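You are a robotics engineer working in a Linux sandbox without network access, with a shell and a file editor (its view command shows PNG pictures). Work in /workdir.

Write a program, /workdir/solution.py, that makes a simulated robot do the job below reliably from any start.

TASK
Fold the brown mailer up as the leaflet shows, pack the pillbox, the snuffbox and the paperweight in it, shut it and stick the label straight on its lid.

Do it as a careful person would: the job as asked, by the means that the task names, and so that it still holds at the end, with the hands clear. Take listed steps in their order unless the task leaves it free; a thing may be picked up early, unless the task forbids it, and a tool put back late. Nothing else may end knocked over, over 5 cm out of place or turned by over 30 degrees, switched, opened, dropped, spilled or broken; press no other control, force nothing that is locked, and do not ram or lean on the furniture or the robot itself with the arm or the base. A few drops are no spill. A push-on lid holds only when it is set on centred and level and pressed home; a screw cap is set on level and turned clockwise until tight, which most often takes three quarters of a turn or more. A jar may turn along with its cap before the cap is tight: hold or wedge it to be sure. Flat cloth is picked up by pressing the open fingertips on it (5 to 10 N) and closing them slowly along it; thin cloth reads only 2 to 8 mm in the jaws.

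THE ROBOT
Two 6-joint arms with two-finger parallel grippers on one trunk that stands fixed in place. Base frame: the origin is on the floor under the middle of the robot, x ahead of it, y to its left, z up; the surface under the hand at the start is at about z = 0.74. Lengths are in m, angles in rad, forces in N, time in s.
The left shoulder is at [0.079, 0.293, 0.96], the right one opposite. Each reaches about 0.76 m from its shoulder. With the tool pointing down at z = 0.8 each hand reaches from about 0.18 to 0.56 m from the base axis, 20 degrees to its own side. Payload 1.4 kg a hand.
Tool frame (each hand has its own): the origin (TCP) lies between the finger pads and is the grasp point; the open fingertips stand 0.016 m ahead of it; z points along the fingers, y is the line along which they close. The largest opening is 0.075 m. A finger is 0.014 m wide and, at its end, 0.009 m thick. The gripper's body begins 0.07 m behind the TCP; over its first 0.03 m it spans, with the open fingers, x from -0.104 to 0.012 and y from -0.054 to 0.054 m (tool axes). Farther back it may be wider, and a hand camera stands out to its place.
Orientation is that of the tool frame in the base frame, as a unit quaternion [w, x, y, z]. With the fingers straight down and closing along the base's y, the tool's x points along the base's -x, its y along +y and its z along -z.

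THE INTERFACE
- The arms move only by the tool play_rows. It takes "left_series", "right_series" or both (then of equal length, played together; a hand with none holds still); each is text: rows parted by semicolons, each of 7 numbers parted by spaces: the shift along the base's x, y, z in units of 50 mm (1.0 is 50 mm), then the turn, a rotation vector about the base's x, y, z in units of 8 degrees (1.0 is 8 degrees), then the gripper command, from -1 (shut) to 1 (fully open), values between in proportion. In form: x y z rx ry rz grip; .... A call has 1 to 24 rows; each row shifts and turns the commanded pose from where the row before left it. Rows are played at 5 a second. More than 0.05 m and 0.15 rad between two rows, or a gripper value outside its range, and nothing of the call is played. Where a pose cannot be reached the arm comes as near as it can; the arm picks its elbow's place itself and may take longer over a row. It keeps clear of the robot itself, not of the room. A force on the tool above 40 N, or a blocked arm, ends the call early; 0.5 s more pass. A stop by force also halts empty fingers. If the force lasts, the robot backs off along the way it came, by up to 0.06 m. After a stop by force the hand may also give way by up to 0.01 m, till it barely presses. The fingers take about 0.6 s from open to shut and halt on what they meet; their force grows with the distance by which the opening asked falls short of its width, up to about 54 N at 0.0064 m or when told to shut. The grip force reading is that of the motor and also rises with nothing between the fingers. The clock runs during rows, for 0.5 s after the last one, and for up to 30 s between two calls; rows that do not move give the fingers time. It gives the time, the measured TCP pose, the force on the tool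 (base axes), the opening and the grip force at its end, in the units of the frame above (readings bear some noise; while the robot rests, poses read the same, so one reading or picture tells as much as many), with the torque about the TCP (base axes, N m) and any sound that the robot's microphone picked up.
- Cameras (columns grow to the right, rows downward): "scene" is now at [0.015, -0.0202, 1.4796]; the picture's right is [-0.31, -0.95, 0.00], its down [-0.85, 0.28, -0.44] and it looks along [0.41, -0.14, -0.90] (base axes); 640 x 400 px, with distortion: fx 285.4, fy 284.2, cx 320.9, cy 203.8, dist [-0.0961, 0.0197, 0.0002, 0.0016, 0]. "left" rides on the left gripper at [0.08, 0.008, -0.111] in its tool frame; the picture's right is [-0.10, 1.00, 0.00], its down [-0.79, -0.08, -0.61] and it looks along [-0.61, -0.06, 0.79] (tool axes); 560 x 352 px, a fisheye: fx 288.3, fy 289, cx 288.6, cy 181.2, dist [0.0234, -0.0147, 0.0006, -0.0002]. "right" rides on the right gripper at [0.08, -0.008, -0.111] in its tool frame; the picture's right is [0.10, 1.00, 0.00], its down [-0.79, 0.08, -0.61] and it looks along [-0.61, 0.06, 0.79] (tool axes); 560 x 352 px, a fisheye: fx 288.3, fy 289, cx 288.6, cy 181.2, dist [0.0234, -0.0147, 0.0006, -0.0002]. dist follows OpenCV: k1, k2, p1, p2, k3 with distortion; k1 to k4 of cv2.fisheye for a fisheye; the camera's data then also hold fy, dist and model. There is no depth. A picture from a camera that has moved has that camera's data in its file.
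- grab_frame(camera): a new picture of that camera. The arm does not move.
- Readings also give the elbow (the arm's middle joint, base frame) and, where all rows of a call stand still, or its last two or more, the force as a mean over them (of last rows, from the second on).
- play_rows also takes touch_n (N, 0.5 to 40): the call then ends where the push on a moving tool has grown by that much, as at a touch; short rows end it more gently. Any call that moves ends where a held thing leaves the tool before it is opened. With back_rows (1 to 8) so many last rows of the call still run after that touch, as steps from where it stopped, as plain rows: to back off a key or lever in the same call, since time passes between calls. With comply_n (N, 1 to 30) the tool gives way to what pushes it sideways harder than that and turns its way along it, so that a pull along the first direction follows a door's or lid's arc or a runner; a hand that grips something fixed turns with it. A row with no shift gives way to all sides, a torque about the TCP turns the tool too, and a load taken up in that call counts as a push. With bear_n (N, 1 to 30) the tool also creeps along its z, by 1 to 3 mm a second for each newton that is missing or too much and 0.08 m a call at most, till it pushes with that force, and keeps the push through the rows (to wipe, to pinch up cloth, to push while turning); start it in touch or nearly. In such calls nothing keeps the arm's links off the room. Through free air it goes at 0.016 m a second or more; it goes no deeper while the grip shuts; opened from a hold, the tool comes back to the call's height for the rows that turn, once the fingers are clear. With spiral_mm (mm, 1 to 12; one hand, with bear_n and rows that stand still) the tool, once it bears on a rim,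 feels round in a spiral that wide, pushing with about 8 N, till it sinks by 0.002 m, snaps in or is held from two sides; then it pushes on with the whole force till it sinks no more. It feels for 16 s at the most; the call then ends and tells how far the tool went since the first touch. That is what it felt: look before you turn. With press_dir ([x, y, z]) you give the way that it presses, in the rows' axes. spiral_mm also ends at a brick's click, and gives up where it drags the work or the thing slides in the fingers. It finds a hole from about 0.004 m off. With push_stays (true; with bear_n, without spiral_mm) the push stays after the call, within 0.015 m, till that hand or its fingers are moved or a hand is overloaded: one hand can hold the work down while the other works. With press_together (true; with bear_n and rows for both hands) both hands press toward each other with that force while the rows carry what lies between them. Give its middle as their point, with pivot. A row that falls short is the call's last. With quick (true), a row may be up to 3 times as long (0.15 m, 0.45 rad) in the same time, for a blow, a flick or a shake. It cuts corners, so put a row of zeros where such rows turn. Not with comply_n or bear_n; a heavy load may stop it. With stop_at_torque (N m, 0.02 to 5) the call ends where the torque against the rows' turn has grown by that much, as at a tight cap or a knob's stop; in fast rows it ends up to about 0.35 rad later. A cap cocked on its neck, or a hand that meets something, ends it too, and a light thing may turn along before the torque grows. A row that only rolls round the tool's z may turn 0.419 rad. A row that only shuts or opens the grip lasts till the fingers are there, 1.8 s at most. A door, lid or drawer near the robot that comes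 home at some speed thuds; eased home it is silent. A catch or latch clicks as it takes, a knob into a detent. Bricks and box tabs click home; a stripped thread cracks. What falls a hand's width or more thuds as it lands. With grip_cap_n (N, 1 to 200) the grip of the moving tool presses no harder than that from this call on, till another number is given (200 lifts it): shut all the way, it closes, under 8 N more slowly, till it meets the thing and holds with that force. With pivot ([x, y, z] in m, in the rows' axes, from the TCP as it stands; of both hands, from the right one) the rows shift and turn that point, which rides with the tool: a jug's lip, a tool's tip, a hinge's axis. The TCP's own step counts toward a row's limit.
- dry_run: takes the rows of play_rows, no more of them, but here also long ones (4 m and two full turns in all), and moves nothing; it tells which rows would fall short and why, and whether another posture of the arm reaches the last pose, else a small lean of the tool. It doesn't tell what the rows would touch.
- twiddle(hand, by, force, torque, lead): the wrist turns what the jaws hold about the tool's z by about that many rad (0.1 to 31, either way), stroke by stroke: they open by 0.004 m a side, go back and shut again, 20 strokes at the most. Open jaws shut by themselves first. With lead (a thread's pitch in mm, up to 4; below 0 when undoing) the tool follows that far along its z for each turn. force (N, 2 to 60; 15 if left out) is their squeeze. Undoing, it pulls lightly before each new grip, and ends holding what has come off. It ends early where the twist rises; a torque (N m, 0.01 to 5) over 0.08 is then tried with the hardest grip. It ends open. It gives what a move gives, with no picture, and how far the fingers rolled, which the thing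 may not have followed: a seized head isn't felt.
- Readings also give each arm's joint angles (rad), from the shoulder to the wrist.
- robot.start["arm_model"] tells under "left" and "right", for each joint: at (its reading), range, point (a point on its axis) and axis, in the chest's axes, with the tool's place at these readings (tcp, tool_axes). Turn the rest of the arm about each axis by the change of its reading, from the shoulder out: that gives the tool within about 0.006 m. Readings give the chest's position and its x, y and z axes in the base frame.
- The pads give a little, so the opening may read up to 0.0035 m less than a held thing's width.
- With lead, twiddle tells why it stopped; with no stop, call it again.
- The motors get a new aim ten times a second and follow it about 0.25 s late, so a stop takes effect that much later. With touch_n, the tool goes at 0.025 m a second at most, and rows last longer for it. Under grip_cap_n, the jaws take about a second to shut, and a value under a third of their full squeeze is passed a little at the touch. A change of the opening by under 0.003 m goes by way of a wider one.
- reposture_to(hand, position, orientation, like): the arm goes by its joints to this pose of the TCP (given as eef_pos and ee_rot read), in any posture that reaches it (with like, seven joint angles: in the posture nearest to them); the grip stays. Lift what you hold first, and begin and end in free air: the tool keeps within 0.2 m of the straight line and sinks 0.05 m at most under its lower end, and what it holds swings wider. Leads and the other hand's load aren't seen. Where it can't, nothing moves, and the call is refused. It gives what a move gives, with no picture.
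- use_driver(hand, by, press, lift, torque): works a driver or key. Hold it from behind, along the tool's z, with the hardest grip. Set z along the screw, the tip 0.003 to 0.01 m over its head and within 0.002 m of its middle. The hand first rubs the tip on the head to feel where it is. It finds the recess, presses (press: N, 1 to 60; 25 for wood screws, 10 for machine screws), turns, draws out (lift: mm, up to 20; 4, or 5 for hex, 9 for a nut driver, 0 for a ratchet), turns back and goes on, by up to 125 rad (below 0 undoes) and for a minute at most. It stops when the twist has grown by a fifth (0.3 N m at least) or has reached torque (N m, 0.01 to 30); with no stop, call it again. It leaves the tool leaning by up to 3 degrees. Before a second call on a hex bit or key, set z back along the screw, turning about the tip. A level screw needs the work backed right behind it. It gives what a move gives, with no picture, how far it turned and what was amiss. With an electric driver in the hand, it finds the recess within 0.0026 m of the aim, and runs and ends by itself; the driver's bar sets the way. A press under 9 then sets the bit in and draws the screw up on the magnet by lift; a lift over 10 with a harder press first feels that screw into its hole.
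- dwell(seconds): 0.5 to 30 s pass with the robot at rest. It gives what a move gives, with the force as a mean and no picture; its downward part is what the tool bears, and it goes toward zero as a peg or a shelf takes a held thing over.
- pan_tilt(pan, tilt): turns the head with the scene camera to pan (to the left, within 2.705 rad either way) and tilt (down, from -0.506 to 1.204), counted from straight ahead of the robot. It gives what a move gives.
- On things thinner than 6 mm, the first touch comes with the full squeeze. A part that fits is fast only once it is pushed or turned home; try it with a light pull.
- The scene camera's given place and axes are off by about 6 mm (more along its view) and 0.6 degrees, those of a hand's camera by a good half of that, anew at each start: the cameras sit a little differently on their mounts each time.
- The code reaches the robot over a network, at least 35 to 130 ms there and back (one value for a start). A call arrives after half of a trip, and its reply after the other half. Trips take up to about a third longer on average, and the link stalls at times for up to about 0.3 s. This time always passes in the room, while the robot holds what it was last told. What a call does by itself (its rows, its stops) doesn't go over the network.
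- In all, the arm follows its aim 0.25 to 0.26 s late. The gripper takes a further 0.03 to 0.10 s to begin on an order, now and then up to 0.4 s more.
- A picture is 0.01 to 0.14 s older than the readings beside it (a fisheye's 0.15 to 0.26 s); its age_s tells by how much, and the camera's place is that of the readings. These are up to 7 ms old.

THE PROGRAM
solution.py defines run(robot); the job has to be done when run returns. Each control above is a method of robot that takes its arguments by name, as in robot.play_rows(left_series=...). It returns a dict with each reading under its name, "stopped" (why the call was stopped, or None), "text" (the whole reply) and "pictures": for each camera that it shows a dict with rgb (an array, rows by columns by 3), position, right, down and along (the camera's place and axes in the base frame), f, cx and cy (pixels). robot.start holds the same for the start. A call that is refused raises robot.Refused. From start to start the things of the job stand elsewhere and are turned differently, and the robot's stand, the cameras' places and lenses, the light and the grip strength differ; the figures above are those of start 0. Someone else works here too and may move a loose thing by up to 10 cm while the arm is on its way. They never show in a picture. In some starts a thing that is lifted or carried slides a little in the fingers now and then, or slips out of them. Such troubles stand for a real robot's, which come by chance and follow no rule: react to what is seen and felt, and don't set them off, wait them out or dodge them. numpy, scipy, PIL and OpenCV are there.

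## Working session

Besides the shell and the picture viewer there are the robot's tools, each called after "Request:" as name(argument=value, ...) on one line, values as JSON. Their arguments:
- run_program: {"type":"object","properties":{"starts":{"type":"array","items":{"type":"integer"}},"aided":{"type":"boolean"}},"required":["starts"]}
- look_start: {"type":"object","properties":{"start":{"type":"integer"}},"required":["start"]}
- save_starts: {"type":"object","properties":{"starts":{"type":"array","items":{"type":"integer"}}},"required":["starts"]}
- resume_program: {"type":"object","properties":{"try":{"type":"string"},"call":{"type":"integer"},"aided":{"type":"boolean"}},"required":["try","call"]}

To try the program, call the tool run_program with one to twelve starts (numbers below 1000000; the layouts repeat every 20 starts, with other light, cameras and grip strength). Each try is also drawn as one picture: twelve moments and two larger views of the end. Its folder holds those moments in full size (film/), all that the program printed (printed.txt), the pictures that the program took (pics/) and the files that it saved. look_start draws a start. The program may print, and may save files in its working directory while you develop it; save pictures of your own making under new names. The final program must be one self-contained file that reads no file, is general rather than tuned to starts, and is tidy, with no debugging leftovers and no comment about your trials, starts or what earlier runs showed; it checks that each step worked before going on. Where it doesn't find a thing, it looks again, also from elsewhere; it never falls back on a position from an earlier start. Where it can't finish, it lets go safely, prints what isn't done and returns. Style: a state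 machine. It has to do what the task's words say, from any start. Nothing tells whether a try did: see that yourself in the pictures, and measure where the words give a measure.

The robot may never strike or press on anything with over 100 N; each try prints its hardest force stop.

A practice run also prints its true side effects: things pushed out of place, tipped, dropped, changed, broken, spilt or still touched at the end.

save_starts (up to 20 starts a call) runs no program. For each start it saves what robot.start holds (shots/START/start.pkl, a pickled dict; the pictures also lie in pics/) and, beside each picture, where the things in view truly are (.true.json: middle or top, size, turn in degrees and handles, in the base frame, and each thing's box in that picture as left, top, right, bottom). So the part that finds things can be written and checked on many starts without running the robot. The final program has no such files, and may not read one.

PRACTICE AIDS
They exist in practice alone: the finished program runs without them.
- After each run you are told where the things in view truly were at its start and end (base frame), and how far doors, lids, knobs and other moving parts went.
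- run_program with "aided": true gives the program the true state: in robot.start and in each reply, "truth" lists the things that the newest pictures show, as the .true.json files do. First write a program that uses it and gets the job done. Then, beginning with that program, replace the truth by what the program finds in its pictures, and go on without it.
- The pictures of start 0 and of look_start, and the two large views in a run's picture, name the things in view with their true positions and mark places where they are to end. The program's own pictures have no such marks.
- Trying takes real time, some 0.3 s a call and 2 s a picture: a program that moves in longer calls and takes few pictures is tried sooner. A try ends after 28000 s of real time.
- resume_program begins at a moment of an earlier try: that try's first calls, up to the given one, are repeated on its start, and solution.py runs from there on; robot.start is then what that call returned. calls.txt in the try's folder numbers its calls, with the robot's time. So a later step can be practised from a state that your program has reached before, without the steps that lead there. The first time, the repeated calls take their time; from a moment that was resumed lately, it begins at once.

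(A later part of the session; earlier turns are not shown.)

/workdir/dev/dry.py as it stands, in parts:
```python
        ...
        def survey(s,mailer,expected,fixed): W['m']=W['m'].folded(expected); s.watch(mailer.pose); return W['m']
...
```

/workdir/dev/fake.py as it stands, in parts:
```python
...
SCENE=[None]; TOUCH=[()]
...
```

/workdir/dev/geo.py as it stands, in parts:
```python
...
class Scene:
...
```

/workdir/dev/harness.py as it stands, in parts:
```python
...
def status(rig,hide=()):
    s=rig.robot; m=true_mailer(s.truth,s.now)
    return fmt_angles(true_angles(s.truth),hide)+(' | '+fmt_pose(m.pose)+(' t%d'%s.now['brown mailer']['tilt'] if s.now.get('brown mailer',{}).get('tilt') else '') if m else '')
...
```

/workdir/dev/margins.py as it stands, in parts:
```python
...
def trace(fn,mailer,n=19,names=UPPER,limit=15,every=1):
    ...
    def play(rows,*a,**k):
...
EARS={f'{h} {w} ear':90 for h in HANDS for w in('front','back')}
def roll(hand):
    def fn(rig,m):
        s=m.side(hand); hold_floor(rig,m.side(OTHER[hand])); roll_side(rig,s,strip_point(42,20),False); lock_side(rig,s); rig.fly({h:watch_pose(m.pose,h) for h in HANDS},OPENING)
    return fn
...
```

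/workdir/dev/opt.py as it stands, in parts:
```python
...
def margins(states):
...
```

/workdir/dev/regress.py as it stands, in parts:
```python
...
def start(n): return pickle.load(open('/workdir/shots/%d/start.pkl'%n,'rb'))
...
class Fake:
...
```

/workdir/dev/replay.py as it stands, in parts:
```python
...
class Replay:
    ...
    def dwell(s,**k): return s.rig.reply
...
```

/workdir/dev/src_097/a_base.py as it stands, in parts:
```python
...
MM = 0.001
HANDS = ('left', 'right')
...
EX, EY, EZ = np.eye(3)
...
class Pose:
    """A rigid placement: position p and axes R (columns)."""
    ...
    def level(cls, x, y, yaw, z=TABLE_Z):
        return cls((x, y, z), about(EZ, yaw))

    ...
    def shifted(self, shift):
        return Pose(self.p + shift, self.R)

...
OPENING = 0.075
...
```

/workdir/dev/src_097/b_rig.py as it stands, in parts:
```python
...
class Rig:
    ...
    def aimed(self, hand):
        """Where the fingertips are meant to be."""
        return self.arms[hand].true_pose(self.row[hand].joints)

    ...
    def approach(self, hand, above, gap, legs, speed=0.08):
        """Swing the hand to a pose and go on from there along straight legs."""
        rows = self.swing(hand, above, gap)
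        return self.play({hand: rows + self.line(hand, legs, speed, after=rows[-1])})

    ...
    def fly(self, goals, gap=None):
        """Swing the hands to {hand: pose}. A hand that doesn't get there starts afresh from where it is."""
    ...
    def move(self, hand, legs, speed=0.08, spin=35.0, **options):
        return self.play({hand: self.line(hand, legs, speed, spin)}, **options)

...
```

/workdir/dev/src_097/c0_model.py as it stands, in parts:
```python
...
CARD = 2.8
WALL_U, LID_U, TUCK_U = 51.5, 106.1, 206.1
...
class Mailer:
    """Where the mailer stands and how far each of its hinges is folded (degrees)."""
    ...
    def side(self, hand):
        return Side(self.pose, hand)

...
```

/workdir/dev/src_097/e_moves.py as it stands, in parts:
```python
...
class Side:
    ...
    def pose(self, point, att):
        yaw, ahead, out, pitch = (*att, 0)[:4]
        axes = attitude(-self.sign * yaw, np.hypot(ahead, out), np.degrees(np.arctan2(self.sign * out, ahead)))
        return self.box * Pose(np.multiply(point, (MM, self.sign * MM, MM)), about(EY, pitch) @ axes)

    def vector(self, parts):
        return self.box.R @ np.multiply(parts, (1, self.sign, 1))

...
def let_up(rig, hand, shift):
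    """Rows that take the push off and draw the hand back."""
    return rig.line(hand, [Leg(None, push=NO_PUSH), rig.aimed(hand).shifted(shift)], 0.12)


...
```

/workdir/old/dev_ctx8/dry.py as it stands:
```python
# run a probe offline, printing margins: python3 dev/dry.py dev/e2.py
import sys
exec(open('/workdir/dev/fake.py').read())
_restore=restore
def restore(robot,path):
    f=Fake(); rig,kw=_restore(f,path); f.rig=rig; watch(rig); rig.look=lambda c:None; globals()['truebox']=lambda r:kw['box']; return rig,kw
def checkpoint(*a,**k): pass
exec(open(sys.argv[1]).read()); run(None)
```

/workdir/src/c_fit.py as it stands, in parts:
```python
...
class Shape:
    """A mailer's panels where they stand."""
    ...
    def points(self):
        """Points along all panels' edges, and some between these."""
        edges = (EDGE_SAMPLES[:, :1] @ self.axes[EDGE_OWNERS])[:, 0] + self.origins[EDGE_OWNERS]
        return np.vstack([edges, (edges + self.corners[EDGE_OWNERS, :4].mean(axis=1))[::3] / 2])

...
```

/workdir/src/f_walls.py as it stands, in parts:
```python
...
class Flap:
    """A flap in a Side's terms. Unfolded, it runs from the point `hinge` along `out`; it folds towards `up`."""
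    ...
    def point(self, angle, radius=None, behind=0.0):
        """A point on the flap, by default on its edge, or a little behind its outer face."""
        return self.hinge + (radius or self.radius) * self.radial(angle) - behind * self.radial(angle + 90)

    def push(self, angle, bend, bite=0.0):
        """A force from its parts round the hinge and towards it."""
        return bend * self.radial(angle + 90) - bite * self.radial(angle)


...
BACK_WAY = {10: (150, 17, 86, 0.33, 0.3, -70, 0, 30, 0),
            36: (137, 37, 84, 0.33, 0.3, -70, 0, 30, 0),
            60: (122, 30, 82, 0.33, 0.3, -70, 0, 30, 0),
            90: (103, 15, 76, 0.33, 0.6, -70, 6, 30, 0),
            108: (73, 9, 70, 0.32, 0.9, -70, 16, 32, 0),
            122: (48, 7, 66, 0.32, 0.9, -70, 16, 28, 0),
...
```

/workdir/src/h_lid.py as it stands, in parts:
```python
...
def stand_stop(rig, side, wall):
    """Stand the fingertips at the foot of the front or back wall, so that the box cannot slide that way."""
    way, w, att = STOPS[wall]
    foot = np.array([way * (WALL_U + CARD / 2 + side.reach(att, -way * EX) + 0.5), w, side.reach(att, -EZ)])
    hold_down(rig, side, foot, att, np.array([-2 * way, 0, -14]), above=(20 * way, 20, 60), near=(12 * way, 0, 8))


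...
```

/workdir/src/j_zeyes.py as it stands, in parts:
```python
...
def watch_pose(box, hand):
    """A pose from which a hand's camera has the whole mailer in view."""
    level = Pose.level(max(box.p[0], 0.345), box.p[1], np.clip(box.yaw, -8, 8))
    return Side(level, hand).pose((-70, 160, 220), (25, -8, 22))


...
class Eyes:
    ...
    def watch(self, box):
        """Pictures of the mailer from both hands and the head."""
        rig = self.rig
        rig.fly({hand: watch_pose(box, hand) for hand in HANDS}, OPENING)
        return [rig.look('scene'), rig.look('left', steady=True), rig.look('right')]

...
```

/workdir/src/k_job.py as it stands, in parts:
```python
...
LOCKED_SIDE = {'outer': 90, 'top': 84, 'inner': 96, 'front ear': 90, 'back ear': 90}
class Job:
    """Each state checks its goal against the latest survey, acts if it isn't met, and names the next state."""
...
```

```bash
cd /workdir; cat > dev/x3.py <<'E'

_run2=run
def run(robot):
    f=robot.start['pictures']['scene']['f']
    if min(abs(f-347.4),abs(f-367.8))<0.06:
        print('FORCED lid bend')
        for a,d in ((108,9),(122,13),(135,13),(155,13)): BACK_WAY[a]=(BACK_WAY[a][0]+d,)+BACK_WAY[a][1:3]+(BACK_WAY[a][3]*1.12,)+BACK_WAY[a][4:]
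    if min(abs(f-307.5),abs(f-306.1))<0.06:
        print('FORCED flat tuck'); top=80 if abs(f-307.5)<0.06 else 92
        real=Job.fold_tuck
        def fold_tuck(job):
            if not job.attempts['forced']:
                job.attempts['forced']=1; rig,m=job.rig,job.mailer; side=m.side('right')
                stand_stop(rig,m.side('left'),'front')
                lid=Flap(Flap((WALL_U,5,CARD/2),EX,LID_U-WALL_U).point(91),EZ,85,-EX)
                def leg(a,F,behind=6): return side.leg(lid.point(a,behind=behind),(90,0,42,-min(max(a-60,-25),0)),lid.push(a,F),0)
                first=leg(-6,0,20); rig.approach('right',first.pose.shifted(side.vector((10,60,60))*MM),0,[first])
                rig.move('right',[leg(a,min(3.5,a/6)) for a in np.linspace(0,top,9)],0.05); rig.robot.dwell(seconds=3)
                rig.move('right',[leg(a,0) for a in np.linspace(top,38,4)]+[leg(30,0,25)],0.05)
                rig.play({'left':let_up(rig,'left',-0.08*rig.aimed('left').R[:,2])})
                rig.move('right',[rig.aimed('right').shifted(side.vector((0,40,60))*MM)])
                job.fixed|={f'{hand} wing':88 for hand in HANDS}
                job.survey({'front':89,'back':91,'lid':90,'tuck':88}); log('FORCED',status(rig))
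                return job.shut_lid
            return real(job)
        Job.fold_tuck=fold_tuck
    _run2(robot)
E
sed -i 's/hold_floor(rig,m.side(OTHER\[hand\]))/hold_floor(rig,m,OTHER[hand])/' dev/margins.py
cat > /tmp/t5.py <<'E'
exec(open('/workdir/dev/margins.py').read().split("if __name__")[0])
SHUT={f'{h} {n}':a for h in HANDS for n,a in LOCKED_SIDE.items()}|{'front':89,'left wing':86,'right wing':86}
for B,lid in ((88,2),(88,8),(91,6)):
    m=Mailer(Pose.level(.416,0,2.3),EARS|{'front':86,'back':B,'lid':lid,'right outer':42,'right top':23})
    print(B,lid,trace(roll('right'),m,limit=6))
exec(open('/workdir/dev/x3.py').read()); _run2=lambda r:None
f=Fake(); f.start=start(189); run(f); job=Job(f); rig=f.rig=job.rig; job.mailer=Mailer(Pose.level(.392,0,0),SHUT|{'back':86,'lid':2}); rig.feeder=Pose.level(.4,-.6,0)
rig.card=Shape(job.mailer).points(); rig.fly({h:watch_pose(job.mailer.pose,h) for h in HANDS},OPENING); job.survey=lambda *a:None; status=lambda *a:''
SCENE[0]=Scene(job.mailer.pose,job.mailer.angles); watch(rig); job.fold_tuck()
E
python3 /tmp/t5.py; python3 dev/dry.py 2 2>&1 | tail -40
```

```text
88 2 ['lock_side:11 r 5 body/lid@0/1', 'lock_side:11 r 4 body/lid@0/1', 'lock_side:13 r 4 body/lid@0/1']
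88 8 ['roll_side:5 r 0 body/tuck@15/18', 'roll_side:7 r 2 body/tuck@0/3', 'lock_side:6 r 1 body/lid@0/1', 'lock_side:7 r 1 body/lid@0/1', 'lock_side:11 r 1 body/lid@0/3', 'lock_side:11 r 0 body/lid@0/1', 'lock_side:11 r 0 body/lid@0/1', 'lock_side:11 r 0 body/lid@0/1', 'lock_side:11 r 0 body/lid@0/1', 'lock_side:13 r 0 body/lid@0/1', 'lock_side:14 r 0 body/lid@0/3', 'lock_side:15 r 1 body/lid@0/1', 'lock_side:16 r 1 body/tuck@1/2', 'lock_side:17 r 4 body/tuck@0/4']
91 6 ['roll_side:5 r -2 body/tuck@16/18', 'roll_side:7 r -1 body/tuck@0/3', 'lock_side:6 r 0 body/lid@0/1', 'lock_side:7 r 0 body/lid@0/1', 'lock_side:11 r -1 body/tuck@1/3', 'lock_side:11 r -1 body/lid@0/1', 'lock_side:11 r -2 body/lid@0/1', 'lock_side:11 r -3 body/lid@0/1', 'lock_side:11 r -4 link/tuck@0/1', 'lock_side:13 r -4 link/tuck@0/1', 'lock_side:14 r -3 body/lid@0/3', 'lock_side:15 r -1 body/lid@0/1', 'lock_side:16 r -1 body/tuck@0/2', 'lock_side:17 r 0 body/tuck@0/4']
FORCED flat tuck
hold_down<stand_sto l.table 17(cam@18/23) l.card 0(tip/front@18/23)
approach<fold_tuck r.lim 1(j4@10/17) r.card 2(body/tuck@16/17)
move<fold_tuck   r.lim 3(j4@0/19) r.card -16(body/tuck@10/19) other 24(link@18/19) real 19(body@16/19)
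move<fold_tuck   r.card -16(body/tuck@8/14) other 22(body@0/14) real 18(body@2/14)
fold_tuck<<module> l.table 17(cam@0/8) l.card 0(tip/front@0/8)
move<fold_tuck   r.lim 1(j4@4/5) r.card -12(finger/tuck@0/5)
  pick pillbox [466. 242. 740.] Grasp(yaw=-15, lean=30, width=0.04)
  pick snuffbox [224. 207. 740.] Grasp(yaw=-18.0, lean=-15, width=0.034)
clear_table/pick:4                     l.block 8(cam)
clear_table/pick:5                     l.block 8(cam)
clear_table/carry:4                    l.pillbox 11()
clear_table/carry:5                    l.pillbox 11()
  pick paperweight [438. 104. 740.] Grasp(yaw=-15, lean=30, width=0.038)
    detour fold_ears approach right 11 13
    detour fold_ears approach left 11 13
    detour fold_sides fly right 6 8
    detour fold_sides fly left 6 8
  pick pillbox [470. 325. 740.] Grasp(yaw=-15, lean=35, width=0.04)
  pick paperweight [545. 325. 740.] Grasp(yaw=-30, lean=35, width=0.038)
  pick snuffbox [395. 325. 740.] Grasp(yaw=-15.0, lean=29, width=0.034)
fold_wings/fold_wing:13                l.lim 6(j4) real 11(cam)
    detour fold_tuck fly right 14 16
    detour shut_lid hold_down left 11 13
shut_lid/hold_down:7                   l.card 0(tip/front)
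stick_label/hold_down:7                l.card -2(tip/lid)
layout 2 middle 0.000 Hold(roll=-90, slant=0, pitch=55) []
```

```bash
cd /workdir && ls && ls dev && cat dev/build.py && cat dev/x1.py dev/x3.py && wc -l src/*.py
```

```text
dev
old
pics
runs
shots
solution.py
src
start0
v
a2.py
build.py
c1.py
c2.py
cal.pkl
cal2.pkl
camx.py
drift.py
dry.py
e0.py
e1.py
e2.py
e3.py
ev.py
ev2.py
fake.py
fing.py
fing2.py
fing3.py
fit0.py
fit1.py
fit2.py
fit3.py
fit4.py
fit5.py
fit6.py
g1.py
g10.py
g11.py
g12.py
g13.py
g14.py
g15.py
g2.py
g3.py
g4.py
g5.py
g6.py
g7.py
g8.py
g9.py
geo.py
h_lid_088.py
h_lid_091.py
harness.py
kin0.py
lg.sh
margins.py
mont.py
off.py
opt.py
p1.py
p2.py
qs.py
reach.py
regress.py
replay.py
rolls.py
sites.py
solution_097.py
src_092
src_093
src_094
src_095
src_096
src_097
sub.py
t1.py
t2.py
th.py
top.py
truthgeo.py
vis.py
w1.py
w2.py
x1.py
x2.py
x3.py
import sys,glob
parts=sorted(glob.glob('/workdir/src/*.py'))+sys.argv[1:]
open('/workdir/solution.py','w').write(''.join(open(p).read() for p in parts))
compile(open('/workdir/solution.py').read(),'solution.py','exec')

def after(job):
    rig=job.rig
    if 'label' in rig.robot.truth:
        t=rig.robot.truth['label']; b=true_mailer(rig.robot.truth,rig.robot.now).pose
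        log('LABEL AT',(b.local(t['centre'])/MM).round(),round(wrap(t['yaw']+90-b.yaw)),t['tilt'],job.hold)
CFG.update(after=after)

_run2=run
def run(robot):
    f=robot.start['pictures']['scene']['f']
    if min(abs(f-347.4),abs(f-367.8))<0.06:
        print('FORCED lid bend')
        for a,d in ((108,9),(122,13),(135,13),(155,13)): BACK_WAY[a]=(BACK_WAY[a][0]+d,)+BACK_WAY[a][1:3]+(BACK_WAY[a][3]*1.12,)+BACK_WAY[a][4:]
    if min(abs(f-307.5),abs(f-306.1))<0.06:
        print('FORCED flat tuck'); top=80 if abs(f-307.5)<0.06 else 92
        real=Job.fold_tuck
        def fold_tuck(job):
            if not job.attempts['forced']:
                job.attempts['forced']=1; rig,m=job.rig,job.mailer; side=m.side('right')
                stand_stop(rig,m.side('left'),'front')
                lid=Flap(Flap((WALL_U,5,CARD/2),EX,LID_U-WALL_U).point(91),EZ,85,-EX)
                def leg(a,F,behind=6): return side.leg(lid.point(a,behind=behind),(90,0,42,-min(max(a-60,-25),0)),lid.push(a,F),0)
                first=leg(-6,0,20); rig.approach('right',first.pose.shifted(side.vector((10,60,60))*MM),0,[first])
                rig.move('right',[leg(a,min(3.5,a/6)) for a in np.linspace(0,top,9)],0.05); rig.robot.dwell(seconds=3)
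                rig.move('right',[leg(a,0) for a in np.linspace(top,38,4)]+[leg(30,0,25)],0.05)
                rig.play({'left':let_up(rig,'left',-0.08*rig.aimed('left').R[:,2])})
                rig.move('right',[rig.aimed('right').shifted(side.vector((0,40,60))*MM)])
                job.fixed|={f'{hand} wing':88 for hand in HANDS}
                job.survey({'front':89,'back':91,'lid':90,'tuck':88}); log('FORCED',status(rig))
                return job.shut_lid
            return real(job)
        Job.fold_tuck=fold_tuck
    _run2(robot)
   374 src/a_base.py
   250 src/b_rig.py
    72 src/c0_model.py
    96 src/c_blank.py
   225 src/c_fit.py
    58 src/d_calib.py
   127 src/e_moves.py
   153 src/f_walls.py
   161 src/g_sides.py
   213 src/h_lid.py
   104 src/i_find.py
   133 src/i_things.py
   112 src/j_label.py
   142 src/j_zeyes.py
   396 src/k_job.py
  2616 total
```

```bash
cd /workdir && cat src/k_job.py
```

```text
# -------------------------------------------------------- the state machine

FOLDING_X, BOXING_X, SHUTTING_X, LABELLING_YAW = 0.30, 0.412, 0.392, 30
FEEDER_REACH = 0.315
STRIP = ('outer', 'top', 'inner')
LOCKED_SIDE = {'outer': 90, 'top': 84, 'inner': 96, 'front ear': 90, 'back ear': 90}


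class Job:
    """Each state checks its goal against the latest survey, acts if it isn't met, and names the next state."""

    def __init__(self, robot):
        self.rig = Rig(robot)
        self.eyes = Eyes(self.rig)
        self.attempts = Counter()
        self.to_do = ['fold the mailer', 'pack the things', 'shut the mailer', 'stick the label']
        self.mailer, self.label, self.hold, self.middle = None, None, None, 0.0
        self.spots, self.locked, self.fixed = {}, set(), {}

    def run(self):
        state = self.find_blank
        while state:
            state = self.step(state)

    def step(self, state):
        """Run one state. If an arm couldn't make its move, the state begins again after a new look."""
        try:
            return state()
        except (OutOfReach, self.rig.robot.Refused) as trouble:
            self.attempt(f'go on: {trouble}'.split('[')[0], 3)
            let_go(self.rig)
            if self.label:
                self.survey()
            return state

    def attempt(self, what, most):
        """Count one more try at something, and give up after the most that it may take."""
        self.attempts[what] += 1
        if self.attempts[what] > most:
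            raise Failure(f'could not {what}')

    def survey(self, expected=None, pose=None):
        """Look at the mailer again, given the likely angles of the hinges just worked on, or its likely new pose."""
        mailer, expected = self.mailer.placed(pose or self.mailer.pose), expected or {}
        self.rig.card = np.vstack([Shape(mailer).points(), Shape(mailer.folded(expected)).points()])
        self.mailer = self.eyes.survey(mailer, expected, self.fixed)
        self.rig.card = Shape(self.mailer).points()

    def site(self, x, yaw=0):
        return Pose.level(x, self.middle, yaw)

    def shutting_site(self):
        return Pose.level(SHUTTING_X, max(0.0, self.middle - 0.09), 0)

    def border(self):
        """The y beyond which the mailer is not worked on."""
        return max(self.middle, self.mailer.pose.p[1] - 0.01)

    def stands_at(self, goal, along=0.012, across=0.02, turned=4):
        step = goal.step_to(self.mailer.pose)
        return abs(step[0]) < along and abs(step[1]) < across and abs(np.degrees(step[5])) < turned

    def move_mailer(self, goal):
        """Slide the half-folded mailer: by its side strips while they lie flat, later by its front wall."""
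        self.attempt('slide the mailer into place', 16)
        if all(self.mailer[f'{hand} outer'] < 15 for hand in HANDS):
            drag_blank(self.rig, self.mailer.pose, goal, STRIP_HOLDS)
        else:
            drag_box(self.rig, self.mailer.pose, goal)
        self.survey(pose=goal)

    def put_back(self, x=BOXING_X):
        """Slide the mailer back if the work on it has pushed it off its site. Tells whether it had to."""
        strayed = not self.stands_at(self.site(x), 0.024, 0.035, 8)
        if strayed:
            self.move_mailer(self.site(x))
        return strayed

    # ------------------------------------------------------- getting ready

    def find_blank(self):
        self.attempt('find the flat mailer', 4)
        park(self.rig)
        blank = self.eyes.find_blank(self.attempts['find the flat mailer'])
        if blank is None:
            return self.find_blank
        self.mailer = Mailer(blank)
        return self.calibrate

    def calibrate(self):
        """Calibrate each hand by the flat blank, anew if that has moved meanwhile."""
        for hand in HANDS:
            if not self.rig.arms[hand].sightings:
                self.attempt(f'calibrate the {hand} hand', 3)
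                calibrate_hand(self.rig, hand, self.mailer.pose)
                park(self.rig)
                blank = self.eyes.find_blank(1)
                if blank is None or np.linalg.norm(blank.step_to(self.mailer.pose)[[0, 1, 5]] * (1, 1, 0.2)) > 0.004:
                    self.rig.arms[hand].forget()
                    return self.find_blank
                return self.calibrate
        return self.find_label

    def find_label(self):
        """Find the label on its feeder, and choose a site for the folding that keeps the hands clear of that."""
        self.label = self.eyes.find_label()
        self.rig.feeder = self.label * Pose((0.0453, 0, -FEEDER_SIZE[2] / 2))
        self.middle = max(0.0, self.rig.feeder.apply(lattice((-60, 60), (-59, 59), 0))[:, 1].max() + FEEDER_REACH)
        return self.clear_table

    def clear_table(self):
        """Set aside the things that stand where the mailer is to be folded."""
        self.spots = self.eyes.find_things()
        crowding = [name for name, spot in self.spots.items() if in_the_way(spot.p, self.border())]
        if not crowding:
            self.survey()
            return self.centre_blank
        self.attempt('clear the table', 9)
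        self.shift_thing(max(crowding, key=lambda name: self.spots[name].p[1]))
        return self.clear_table

    def others(self, name):
        return [spot.p for other, spot in self.spots.items() if other != name]

    def take_thing(self, name, packing):
        """Pick a thing up after a close look at it, and tell how it is held."""
        others = self.others(name)
        for _ in range(3):
            grasp = choose_grasp(self.rig, name, self.spots[name], others, packing)
            if grasp is None:
                return None
            before, spot = self.spots[name], self.eyes.look_closely(name, self.spots[name], grasp)
            if spot is None:
                return None
            self.spots[name] = spot
            if np.linalg.norm(spot.p - before.p) < 0.008:
                grasp = choose_grasp(self.rig, name, spot, others, packing) if name == 'snuffbox' else grasp
                return grasp if grasp and pick(self.rig, spot.p, grasp) else None
        return None

    def shift_thing(self, name):
        grasp = self.take_thing(name, False)
        if grasp:
            goal = choose_aside(self.rig, name, grasp, self.border(), self.others(name))
            carry(self.rig, grasp, [goal.shifted(0.036 * EZ), goal])
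        self.rig.move('left', [self.rig.aimed('left') * Pose((0, 0, -0.04))], 0.12)

    def centre_blank(self):
        if self.stands_at(self.site(FOLDING_X + 0.004)):
            return self.lift_back_wall
        self.attempt('slide the blank into place', 5)
        drag_blank(self.rig, self.mailer.pose, self.site(FOLDING_X + 0.002), FLAT_HOLDS)
        self.survey(pose=self.site(FOLDING_X))
        return self.centre_blank

    # --------------------------------------------------------------- folding

    def lift_back_wall(self):
        if self.mailer['back'] > 16 or self.mailer['back'] > 8 and self.mailer['lid'] > 15:
            return self.raise_back_wall
        self.attempt('lift the back wall', 6)
        lift_back(self.rig, self.mailer)
        self.survey({'back': 26, 'lid': 0, 'right wing': 0})
        return self.centre_blank if self.mailer['back'] < 4 else self.lift_back_wall

    def raise_back_wall(self):
        if self.mailer['back'] > 74:
            return self.make_room
        if not self.put_back(FOLDING_X + 0.004):
            self.attempt('raise the back wall', 4)
            press_back(self.rig, self.mailer)
            self.survey({'back': 85, 'lid': 0, 'tuck': 0, 'left back ear': -20, 'right back ear': -20})
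        return self.raise_back_wall

    def make_room(self):
        """Move the mailer away from the robot, so that a hand fits in front of it."""
        if self.stands_at(self.site(BOXING_X + 0.003), 0.012, 0.025, 6):
            return self.lift_front_wall
        self.move_mailer(self.site(BOXING_X + 0.004))
        return self.make_room

    def lift_front_wall(self):
        if self.mailer['front'] > 36:
            return self.raise_front_wall
        self.attempt('lift the front wall', 4)
        lift_front(self.rig, self.mailer)
        self.survey({'front': 50, 'back': self.mailer['back']})
        return self.make_room if self.mailer['front'] < 4 else self.lift_front_wall

    def raise_front_wall(self):
        tries = self.attempts['raise the front wall']
        if self.mailer['front'] > (85 if tries < 2 else 80):
            return self.fold_ears
        if not self.put_back():
            self.attempt('raise the front wall', 4)
            press_front(self.rig, self.mailer, 3 * min(tries, 2))
            self.survey({'front': 87, 'left front ear': 0, 'right front ear': 0})
        return self.raise_front_wall

    def fold_ears(self):
        for hand in ('right', 'left'):
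            tries = self.attempts[f'fold the {hand} ears']
            back, front = (self.mailer[f'{hand} {wall} ear'] < (78 if tries < 3 else 74) for wall in ('back', 'front'))
            if back or front:
                if not self.put_back():
                    self.attempt(f'fold the {hand} ears', 4)
                    fold_ears(self.rig, self.mailer, hand, ('back', 'front') if back else ('front',), 6 * min(tries, 2))
                    self.survey({f'{hand} back ear': 86, f'{hand} front ear': 86})
                return self.fold_ears
        self.fixed |= {name: self.mailer[name] for name in NAMES if name.endswith('ear')}
        return self.fold_sides

    def fold_sides(self):
        """Take a side wall one step on: kink it, raise it, or roll it in till its tab clicks."""
        hand = next((hand for hand in ('right', 'left') if hand not in self.locked), None)
        if hand is None:
            self.to_do.remove('fold the mailer')
            return self.pack_things
        rig, side, strip = self.rig, self.mailer.side(hand), [f'{hand} {name}' for name in STRIP]
        outer, top, inner = (self.mailer[name] for name in strip)
        rig.clicked &= bool(outer > 65)
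        if rig.clicked and outer > 80 and top + inner > 160:
            rig.clicked = False
            self.locked.add(hand)
            self.fixed |= {f'{hand} {name}': angle for name, angle in LOCKED_SIDE.items()}
            return self.fold_sides
        if self.put_back():
            return self.fold_sides
        edge, raised = strip_point(outer, top + inner), outer > 29 or top + inner > 45
        self.attempt(f'roll in the {hand} wall', 13)
        hold_floor(rig, self.mailer, OTHER[hand])
        nudges, rolls = self.attempts['nudges'], self.attempts['rolls']
        leaning = min(self.mailer['front'] + 2, self.mailer['back']) < (88 if rolls > len(self.locked) else 85)
        if not nudges or leaning and nudges <= rolls + raised:
            self.attempts['nudges'] += 1
            nudge_walls(rig, self.mailer, hand)
            expected = {'front': 87, 'back': 88}
        elif raised:
            self.attempts['rolls'] += 1
            roll_side(rig, side, edge, top + inner > 80)
            lock_side(rig, side)
            self.survey(dict(zip(strip, (90, 84, 96) if rig.clicked else (52, 45, 65))))
            return self.fold_sides
        elif 2 * outer + top + inner > 8:
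            misses = self.attempts[f'raise the {hand} wall']
            self.attempts[f'raise the {hand} wall'] += 1
            raise_side(rig, side, edge, 2 * (misses % 3))
            expected = dict(zip(strip, (42, 23, 2)))
        else:
            crease_side(rig, side)
            expected = dict(zip(strip, (1, 18, 2)))
        leave_floor(rig, self.mailer.side(OTHER[hand]))
        self.survey(expected)
        return self.fold_sides

    # --------------------------------------------------------------- packing

    def pack_things(self):
        """Pack the next thing that is seen outside the box, or first set it where it can be grasped for that."""
        if self.put_back():
            return self.pack_things
        self.spots = self.eyes.find_things()
        left_out = [name for name, spot in self.spots.items() if not inside(spot.p, self.mailer.pose)]
        if not left_out:
            self.to_do.remove('pack the things')
            return self.place_box
        name, box = left_out[0], self.mailer.pose
        self.attempt(f'pack the {name}', 6)
        if choose_grasp(self.rig, name, self.spots[name], [self.spots[other].p for other in left_out[1:]], True):
            taken = [box.local(spot.p)[1] / MM for other, spot in self.spots.items() if other not in left_out]
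            slot = max(SLOTS, key=lambda v: min(slot_room(v, taken), SLOT_ROOM))
            if slot_room(slot, taken) < SLOT_ROOM:
                widen_slot(self.rig, box, slot, taken)
            grasp = self.take_thing(name, True)
            if grasp:
                pack(self.rig, name, grasp, box, slot)
        else:
            self.shift_thing(name)
        self.survey()
        return self.pack_things

    # -------------------------------------------------------------- shutting

    def place_box(self):
        if self.stands_at(self.shutting_site(), 0.012, 0.02, 5):
            return self.fold_wings
        self.move_mailer(self.shutting_site())
        return self.place_box

    def fold_wings(self):
        for hand in HANDS:
            if self.mailer[f'{hand} wing'] < 60:
                self.attempt(f'fold the {hand} wing', 3)
                block_box(self.rig, self.mailer.side(OTHER[hand]))
                fold_wing(self.rig, self.mailer.side(hand), self.mailer['back'] + self.mailer['lid'] / 2)
                unblock_box(self.rig, self.mailer.side(OTHER[hand]))
                self.survey({f'{hand} wing': 86, 'lid': self.mailer['lid']})
                return self.fold_wings
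        return self.fold_tuck

    def fold_tuck(self):
        if self.mailer['tuck'] > TUCK_BENT:
            return self.shut_lid
        self.attempt('fold the tuck', 5)
        fold_tuck(self.rig, self.mailer)
        self.survey({'back': 85, 'lid': min(self.mailer['lid'], 12), 'tuck': 46})
        return self.fold_tuck

    def shut_lid(self):
        """Close the lid, and press it home till the walls stand square."""
        square = self.mailer['front'] > 86.5 and self.mailer['back'] > 88
        if is_shut(self.mailer) and self.attempts['presses'] > (0 if square else 2):
            self.to_do.remove('shut the mailer')
            return self.turn_box
        self.attempt('shut the lid', 12)
        self.fixed |= {f'{hand} wing': 88 for hand in HANDS}
        if not self.stands_at(self.shutting_site(), 0.027, 0.045, 9):
            slide_box(self.rig, self.mailer.pose, self.shutting_site(), 32)
            self.survey(pose=self.shutting_site())
            return self.shut_lid
        if is_shut(self.mailer, NEARLY_SHUT):
            self.attempts['presses'] += 1
            press_lid(self.rig, self.mailer)
        elif self.mailer['tuck'] <= TUCK_BENT:
            return self.fold_tuck
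        else:
            close_lid(self.rig, self.mailer,
                      lambda box, angles: self.eyes.glance(self.mailer.placed(box), angles, self.fixed))
        self.survey({'front': 89, 'back': 91, 'lid': 90, 'tuck': 88})
        return self.shut_lid

    # ------------------------------------------------------------- labelling

    def turn_box(self):
        goal = Pose.level(0.415, 0, LABELLING_YAW)
        if self.stands_at(goal):
            return self.take_label
        self.attempt('turn the box for the label', 4)
        slide_box(self.rig, self.mailer.pose, goal)
        self.survey(pose=goal)
        return self.turn_box

    def take_label(self):
        self.attempt('take the label', 4)
        rig, box = self.rig, self.mailer.pose
        rig.play({'left': rig.swing('left', watch_pose(box, 'left').shifted(0.06 * EY))})
        label = self.eyes.look_at_label(self.label)
        if label is None:
            self.label = self.eyes.find_label()
            return self.take_label
        hold = choose_hold(rig, label, box)
        take_label(rig, label, hold)
        self.hold = hold._replace(pitch=LAY_PITCH)
        rig.play({'right': rig.swing('right', label_pose(label_place(box), self.hold, *OVER_LID))})
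        return self.stick_label

    def stick_label(self):
        rig, box = self.rig, self.mailer.pose
        slip = self.eyes.label_slip(self.hold)
        if slip is None:
            return self.take_label
        lay_label(rig, box, self.hold, slip)
        rig.play({'right': rig.swing('right', PARK['right'])})
        press_label(rig, box)
        self.survey()
        return self.check_parcel

    def check_parcel(self):
        """See that the lid is still shut and that the label lies straight on it."""
        if not is_shut(self.mailer):
            self.attempt('keep the lid shut', 3)
            press_lid(self.rig, self.mailer)
            self.survey({'lid': 90})
            return self.check_parcel
        label = self.eyes.label_on_lid(self.mailer.pose)
        if label is None or abs(wrap(label.yaw, 180)) > 6:
            self.attempt('see the label lie straight on the lid', 1)
            press_label(self.rig, self.mailer.pose)
            self.survey()
            return self.check_parcel
        self.to_do.remove('stick the label')
        park(self.rig)
        return None


def run(robot):
    job = Job(robot)
    try:
        job.run()
    except (Failure, ValueError, robot.Refused) as trouble:
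        print(f'Stopped: {trouble}. Not done: {", ".join(job.to_do)}.')
        let_go(job.rig)
    else:
        print('The mailer is folded, packed, shut and labelled.')
```

```bash
cd /workdir && python3 dev/build.py dev/harness.py dev/x1.py dev/x3.py && cp -r src dev/src_098 && cat dev/harness.py && cat dev/lg.sh
```

```text
# ---- DEV HARNESS
import pickle, os, time, traceback, inspect, sys, types
np.set_printoptions(linewidth=200, suppress=True, precision=1)
TRUE_NAME={'front':'front wall','back':'back wall','lid':'lid','tuck':'tuck flap'}
CENTRE={'front':(-78.9,0),'back':(78.9,0),'lid':(156.2,0),'tuck':(230.2,0)}
for _h in HANDS:
    for _a,_b,_c in (('front ear','front ear',(-77.7,117.3)),('back ear','back ear',(77.7,117.3)),('wing','lid wing',(157,106.8)),('outer','outer wall',(0,126)),('top','wall top',(0,156.8)),('inner','inner wall',(0,187))):
        TRUE_NAME[_h+' '+_a]=_h+' '+_b; CENTRE[_h+' '+_a]=(_c[0],_c[1]*SIDE[_h])
CFG=dict(truth=True,stop=None,resume=None,snap=True)
_LOG=[None]
def log(*a):
    if _LOG[0] is None: _LOG[0]=open(CFG.get('log','log.txt'),'w')
    print(*a,file=_LOG[0],flush=True)
SPENT,CALLS=Counter(),Counter()
class Spy:
    def __init__(s, robot, n=0):
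        s.r=robot; s.start=robot.start; s.Refused=robot.Refused; s.n=n; s.truth={}; s.now={}; s.clock=0; s.take(robot.start)
    def take(s,r):
        s.clock=r.get('clock',s.clock)
        if r.get('truth'):
            s.now={t['name'].replace('brown mailer ',''):t for t in r['truth']}
            for k in ('brown mailer','label feeder','label','pillbox','snuffbox','paperweight'):
                if k in s.now and k in s.truth and k!='label':
                    d=np.linalg.norm(np.subtract(s.now[k]['centre'],s.truth[k]['centre']))
                    if d>0.02: log('   MOVED',k,'%d mm'%(d*1000),s.now[k]['centre'],s.now[k]['yaw'],s.now[k]['tilt'],'call',s.n)
            s.truth.update(s.now)
    def __getattr__(s, name):
        def call(**k):
            s.n+=1
            t0=time.time(); r=getattr(s.r,name)(**k); SPENT[name]+=time.time()-t0; CALLS[name]+=1
            if name!='dry_run': s.take(r)
            if name in('play_rows','dwell'):
                ex=[l for l in r['text'].split('\n') if l and not l.startswith(('left_','right_','clock','chest','head','left joints','right joints','stops so far'))]
                if ex or r['stopped']: log('   [call %d]'%s.n,r['stopped'],ex)
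            return r
        return call
def _mkpose(p,R): return Pose(p,R)
_m=types.ModuleType('devmod'); _m._mkpose=_mkpose; _mkpose.__module__='devmod'; sys.modules['devmod']=_m
Pose.__reduce__=lambda s:(_mkpose,(s.p,s.R))
def short(n): return ''.join({'right':'R','left':'L','outer':'o','inner':'i','top':'t','front':'F','back':'B','ear':'e','wing':'w'}.get(w,w) for w in n.split())
def fmt_angles(a,hide=()): return ' '.join('%s=%d'%(short(n),round(v)) for n,v in a.items() if abs(v)>=1 and n not in hide)
def true_angles(T): return {n:T[k]['now'] for n,k in TRUE_NAME.items() if k in T}
def true_mailer(T,now=None):
    now=now or T; A=true_angles(T); P=Mailer(Pose(),A).panel_poses()
    pairs=[(P[n].apply(np.r_[CENTRE[n],1.4]*MM),now[k]['centre']) for n,k in TRUE_NAME.items() if k in now and ('wing' not in n and n not in('lid','tuck') and 'ear' not in n or abs(A.get('back',0))<1)]
    if 'brown mailer' in now: pairs+=[(np.zeros(3),now['brown mailer']['centre'])]*2
    if len(pairs)<3: return None
    a,b=(np.array(x)[:,:2] for x in zip(*pairs)); a0,b0=a-a.mean(0),b-b.mean(0)
    yaw=np.degrees(np.arctan2((a0[:,0]*b0[:,1]-a0[:,1]*b0[:,0]).sum(),(a0*b0).sum()))
    if np.sqrt((a0**2).sum())<0.1 and 'brown mailer' in now: yaw=now['brown mailer']['yaw']+90
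    return Mailer(Pose.level(*(b.mean(0)-about(EZ,yaw)[:2,:2]@a.mean(0)),yaw),A)
def fmt_pose(p): return '(%.1f %.1f %.1f)'%(p.p[0]*1000,p.p[1]*1000,p.yaw)
def status(rig,hide=()):
    s=rig.robot; m=true_mailer(s.truth,s.now)
    return fmt_angles(true_angles(s.truth),hide)+(' | '+fmt_pose(m.pose)+(' t%d'%s.now['brown mailer']['tilt'] if s.now.get('brown mailer',{}).get('tilt') else '') if m else '')
def pack_view(v): return dict(rgb=v.rgb,focal=v.focal,centre=v.centre,dist=v.dist,fisheye=v.fisheye,pose=(v.pose.p,v.pose.R),name=v.name)
def unpack_view(d): return View(dict(rgb=d['rgb'],f=d['focal'][0],fy=d['focal'][1],cx=d['centre'][0]+.5,cy=d['centre'][1]+.5,dist=d['dist'],model='fisheye' if d['fisheye'] else ''),Pose(*d['pose']),d['name'])
JOB=[None]
def snap(rig,views,tag,**kw):
    if CFG['snap']:
        pickle.dump(dict(views=[pack_view(v) for v in views],truth=rig.robot.truth,now=rig.robot.now,off=getattr(JOB[0],'off',Pose()),
        hands={h:(rig.tip(h).p,rig.tip(h).R,rig.opening(h),rig.joints(h)) for h in HANDS},**kw),open('snap_%04d_%s.pkl'%(rig.robot.n,tag),'wb'))
def unsnap(path):
    d=pickle.load(open(path,'rb'))
    if 'views' in d: d['views']=[unpack_view(v) for v in d['views']]
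    else: d['views']=[unpack_view(d)]
    return d
def watch_plays(job):
    rig=job.rig; orig=rig.play
    def play(rows,*a,**k):
        ok=orig(rows,*a,**k); f=sys._getframe(1)
        while f.f_code.co_name in('move','grip','stroke','play','approach'): f=f.f_back
        box=job.mailer.pose if job.mailer else Pose()
        log('  %3d %s:%d'%(rig.robot.n,f.f_code.co_name,f.f_lineno-f.f_code.co_firstlineno),'' if ok else 'STOP',
            *['%s%s d%s g%d'%(h[0],Side(box,h).local(rig.tip(h).p).round().astype(int),(Side(box,h).local(rig.aimed(h).p)-Side(box,h).local(rig.tip(h).p)).round().astype(int),rig.opening(h)*1000) for h in rows],'|',status(rig,HIDE[0]))
        return ok
    rig.play=play
HIDE=[()]
_fit_mailer=fit_mailer
def fit_mailer(views,before,expected,fixed):
    t0=time.process_time(); m,q=_fit_mailer(views,before,expected,fixed); job=JOB[0]
    if job:
        s=job.rig.robot; t=true_mailer(s.truth,s.now); bad=''
        if t:
            e=t.pose.step_to(m.pose); bad='err(%.0f %.0f %.1f) '%(e[0]*1000,e[1]*1000,np.degrees(e[5]))
            bad+=' '.join('%s %d/%d'%(short(n),m[n],t[n]) for n in NAMES[1:] if TRUE_NAME[n] in s.now and abs(m[n]-t[n])>(3.5 if n in('front','back','lid') else 7) and n not in fixed and n.split()[-1] not in('top','inner'))
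        log('  SEEN q%d %.1fs'%(q,time.process_time()-t0),fmt_angles({n:v for n,v in m.angles.items() if abs(v)>4 and n not in fixed}),fmt_pose(m.pose),bad)
        snap(job.rig,views,'survey',before=(before.pose,before.angles),expected=expected,fixed=fixed)
    return m,q
class LogEyes(Eyes):
    def err(s,name,P,turn=0):
        t=s.rig.robot.truth.get(name)
        return name+' '+('None' if P is None else fmt_pose(P)+(' err %s %d'%(((P.p[:2]-t['centre'][:2])/MM).round(),wrap(P.yaw-t['yaw']-turn,180)) if t else ''))
    def find_blank(s,attempt):
        b=Eyes.find_blank(s,attempt); t=true_mailer(s.rig.robot.truth,s.rig.robot.now); log('  BLANK',b and fmt_pose(b),t and fmt_pose(t.pose)); return b
    def find_things(s):
        r=Eyes.find_things(s); log('  THINGS',*[s.err(n,P) for n,P in r.items()]); return r
    def look_closely(s,name,spot,grasp):
        r=Eyes.look_closely(s,name,spot,grasp); log('  CLOSE',s.err(name,r),grasp); return r
    def find_label(s):
        r=Eyes.find_label(s); log('  LABEL',s.err('label',r,90)); return r
    def look_at_label(s,label):
        r=Eyes.look_at_label(s,label); log('  LABEL',s.err('label',r,90)); return r
    def label_slip(s,hold):
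        r=Eyes.label_slip(s,hold); log('  SLIP',r and fmt_pose(r),hold); return r
    def survey(s,*a):
        r=Eyes.survey(s,*a)
        if is_shut(r,22): log('  GAPE',round(180-r['lid']-r['back']))
        return r
    def glance(s,mailer,expected,fixed):
        V=[]; lk=s.rig.look; s.rig.look=lambda *a,**k:V.append(lk(*a,**k)) or V[-1]
        r=Eyes.glance(s,mailer,expected,fixed); del s.rig.look; t=true_mailer(s.rig.robot.truth,s.rig.robot.now)
        log('  GLANCE',fmt_pose(mailer.pose),'->',r and fmt_pose(r),'true',t and fmt_pose(t.pose)); snap(s.rig,V,'glance',before=(mailer.pose,mailer.angles),expected=expected(r or mailer.pose),fixed=fixed); return r
    def label_on_lid(s,box):
        r=Eyes.label_on_lid(s,box); log('  ONLID',r and fmt_pose(r)); return r
_feel=feel_lid
def feel_lid(rig,side):
    r=_feel(rig,side)
    if JOB[0]: log('  FELT',np.round(r).astype(int))
    return r
_run=run
def run(robot):
    t0=time.time(); job=JOB[0]=Job(Spy(robot)); rig=job.rig; job.eyes=LogEyes(rig); watch_plays(job); state=job.find_blank
    lg=globals()['let_go']
    def let_go_logged(r): log('LET GO',traceback.format_exc()[-420:]); lg(r)
    globals()['let_go']=let_go_logged
    try:
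        while state and state.__name__!=CFG['stop']:
            last=rig.robot.n
            if len(job.locked)==2: HIDE[0]=[n for n in PANELS if 'ear' in n or n.split()[-1] in STRIP]
            nxt=job.step(state)
            if rig.robot.n!=last: log('== %s from call %d t=%d real=%d:'%(state.__name__,last,rig.robot.clock,time.time()-t0),status(rig))
            if state.__name__ in CFG: CFG[state.__name__](job)
            state=nxt
        if 'after' in CFG: CFG['after'](job)
    except Failure as e: print('FAILURE',state.__name__,e); log('FAILURE',e)
    except Exception: print(traceback.format_exc()[-400:]); log(traceback.format_exc())
    print('end t=%d cpu=%d'%(rig.robot.clock,time.process_time()),status(rig,HIDE[0]))
    log('spent',{k:(CALLS[k],round(v)) for k,v in SPENT.items()})
    log('repeats',{k:v for k,v in job.attempts.items() if v>1})
#!/bin/bash
# lg.sh RUN FROMPATTERN NLINES
awk -v p="$2" '$0~p{f=1} f' /workdir/runs/$1/log.txt | grep -v "look:\|watch:" | sed -E 's/ +/ /g; s/\[ /[/g; s/\(the readings.*//; s/; the commanded.*//' | head -${3:-40} | cut -c1-${4:-150}
```

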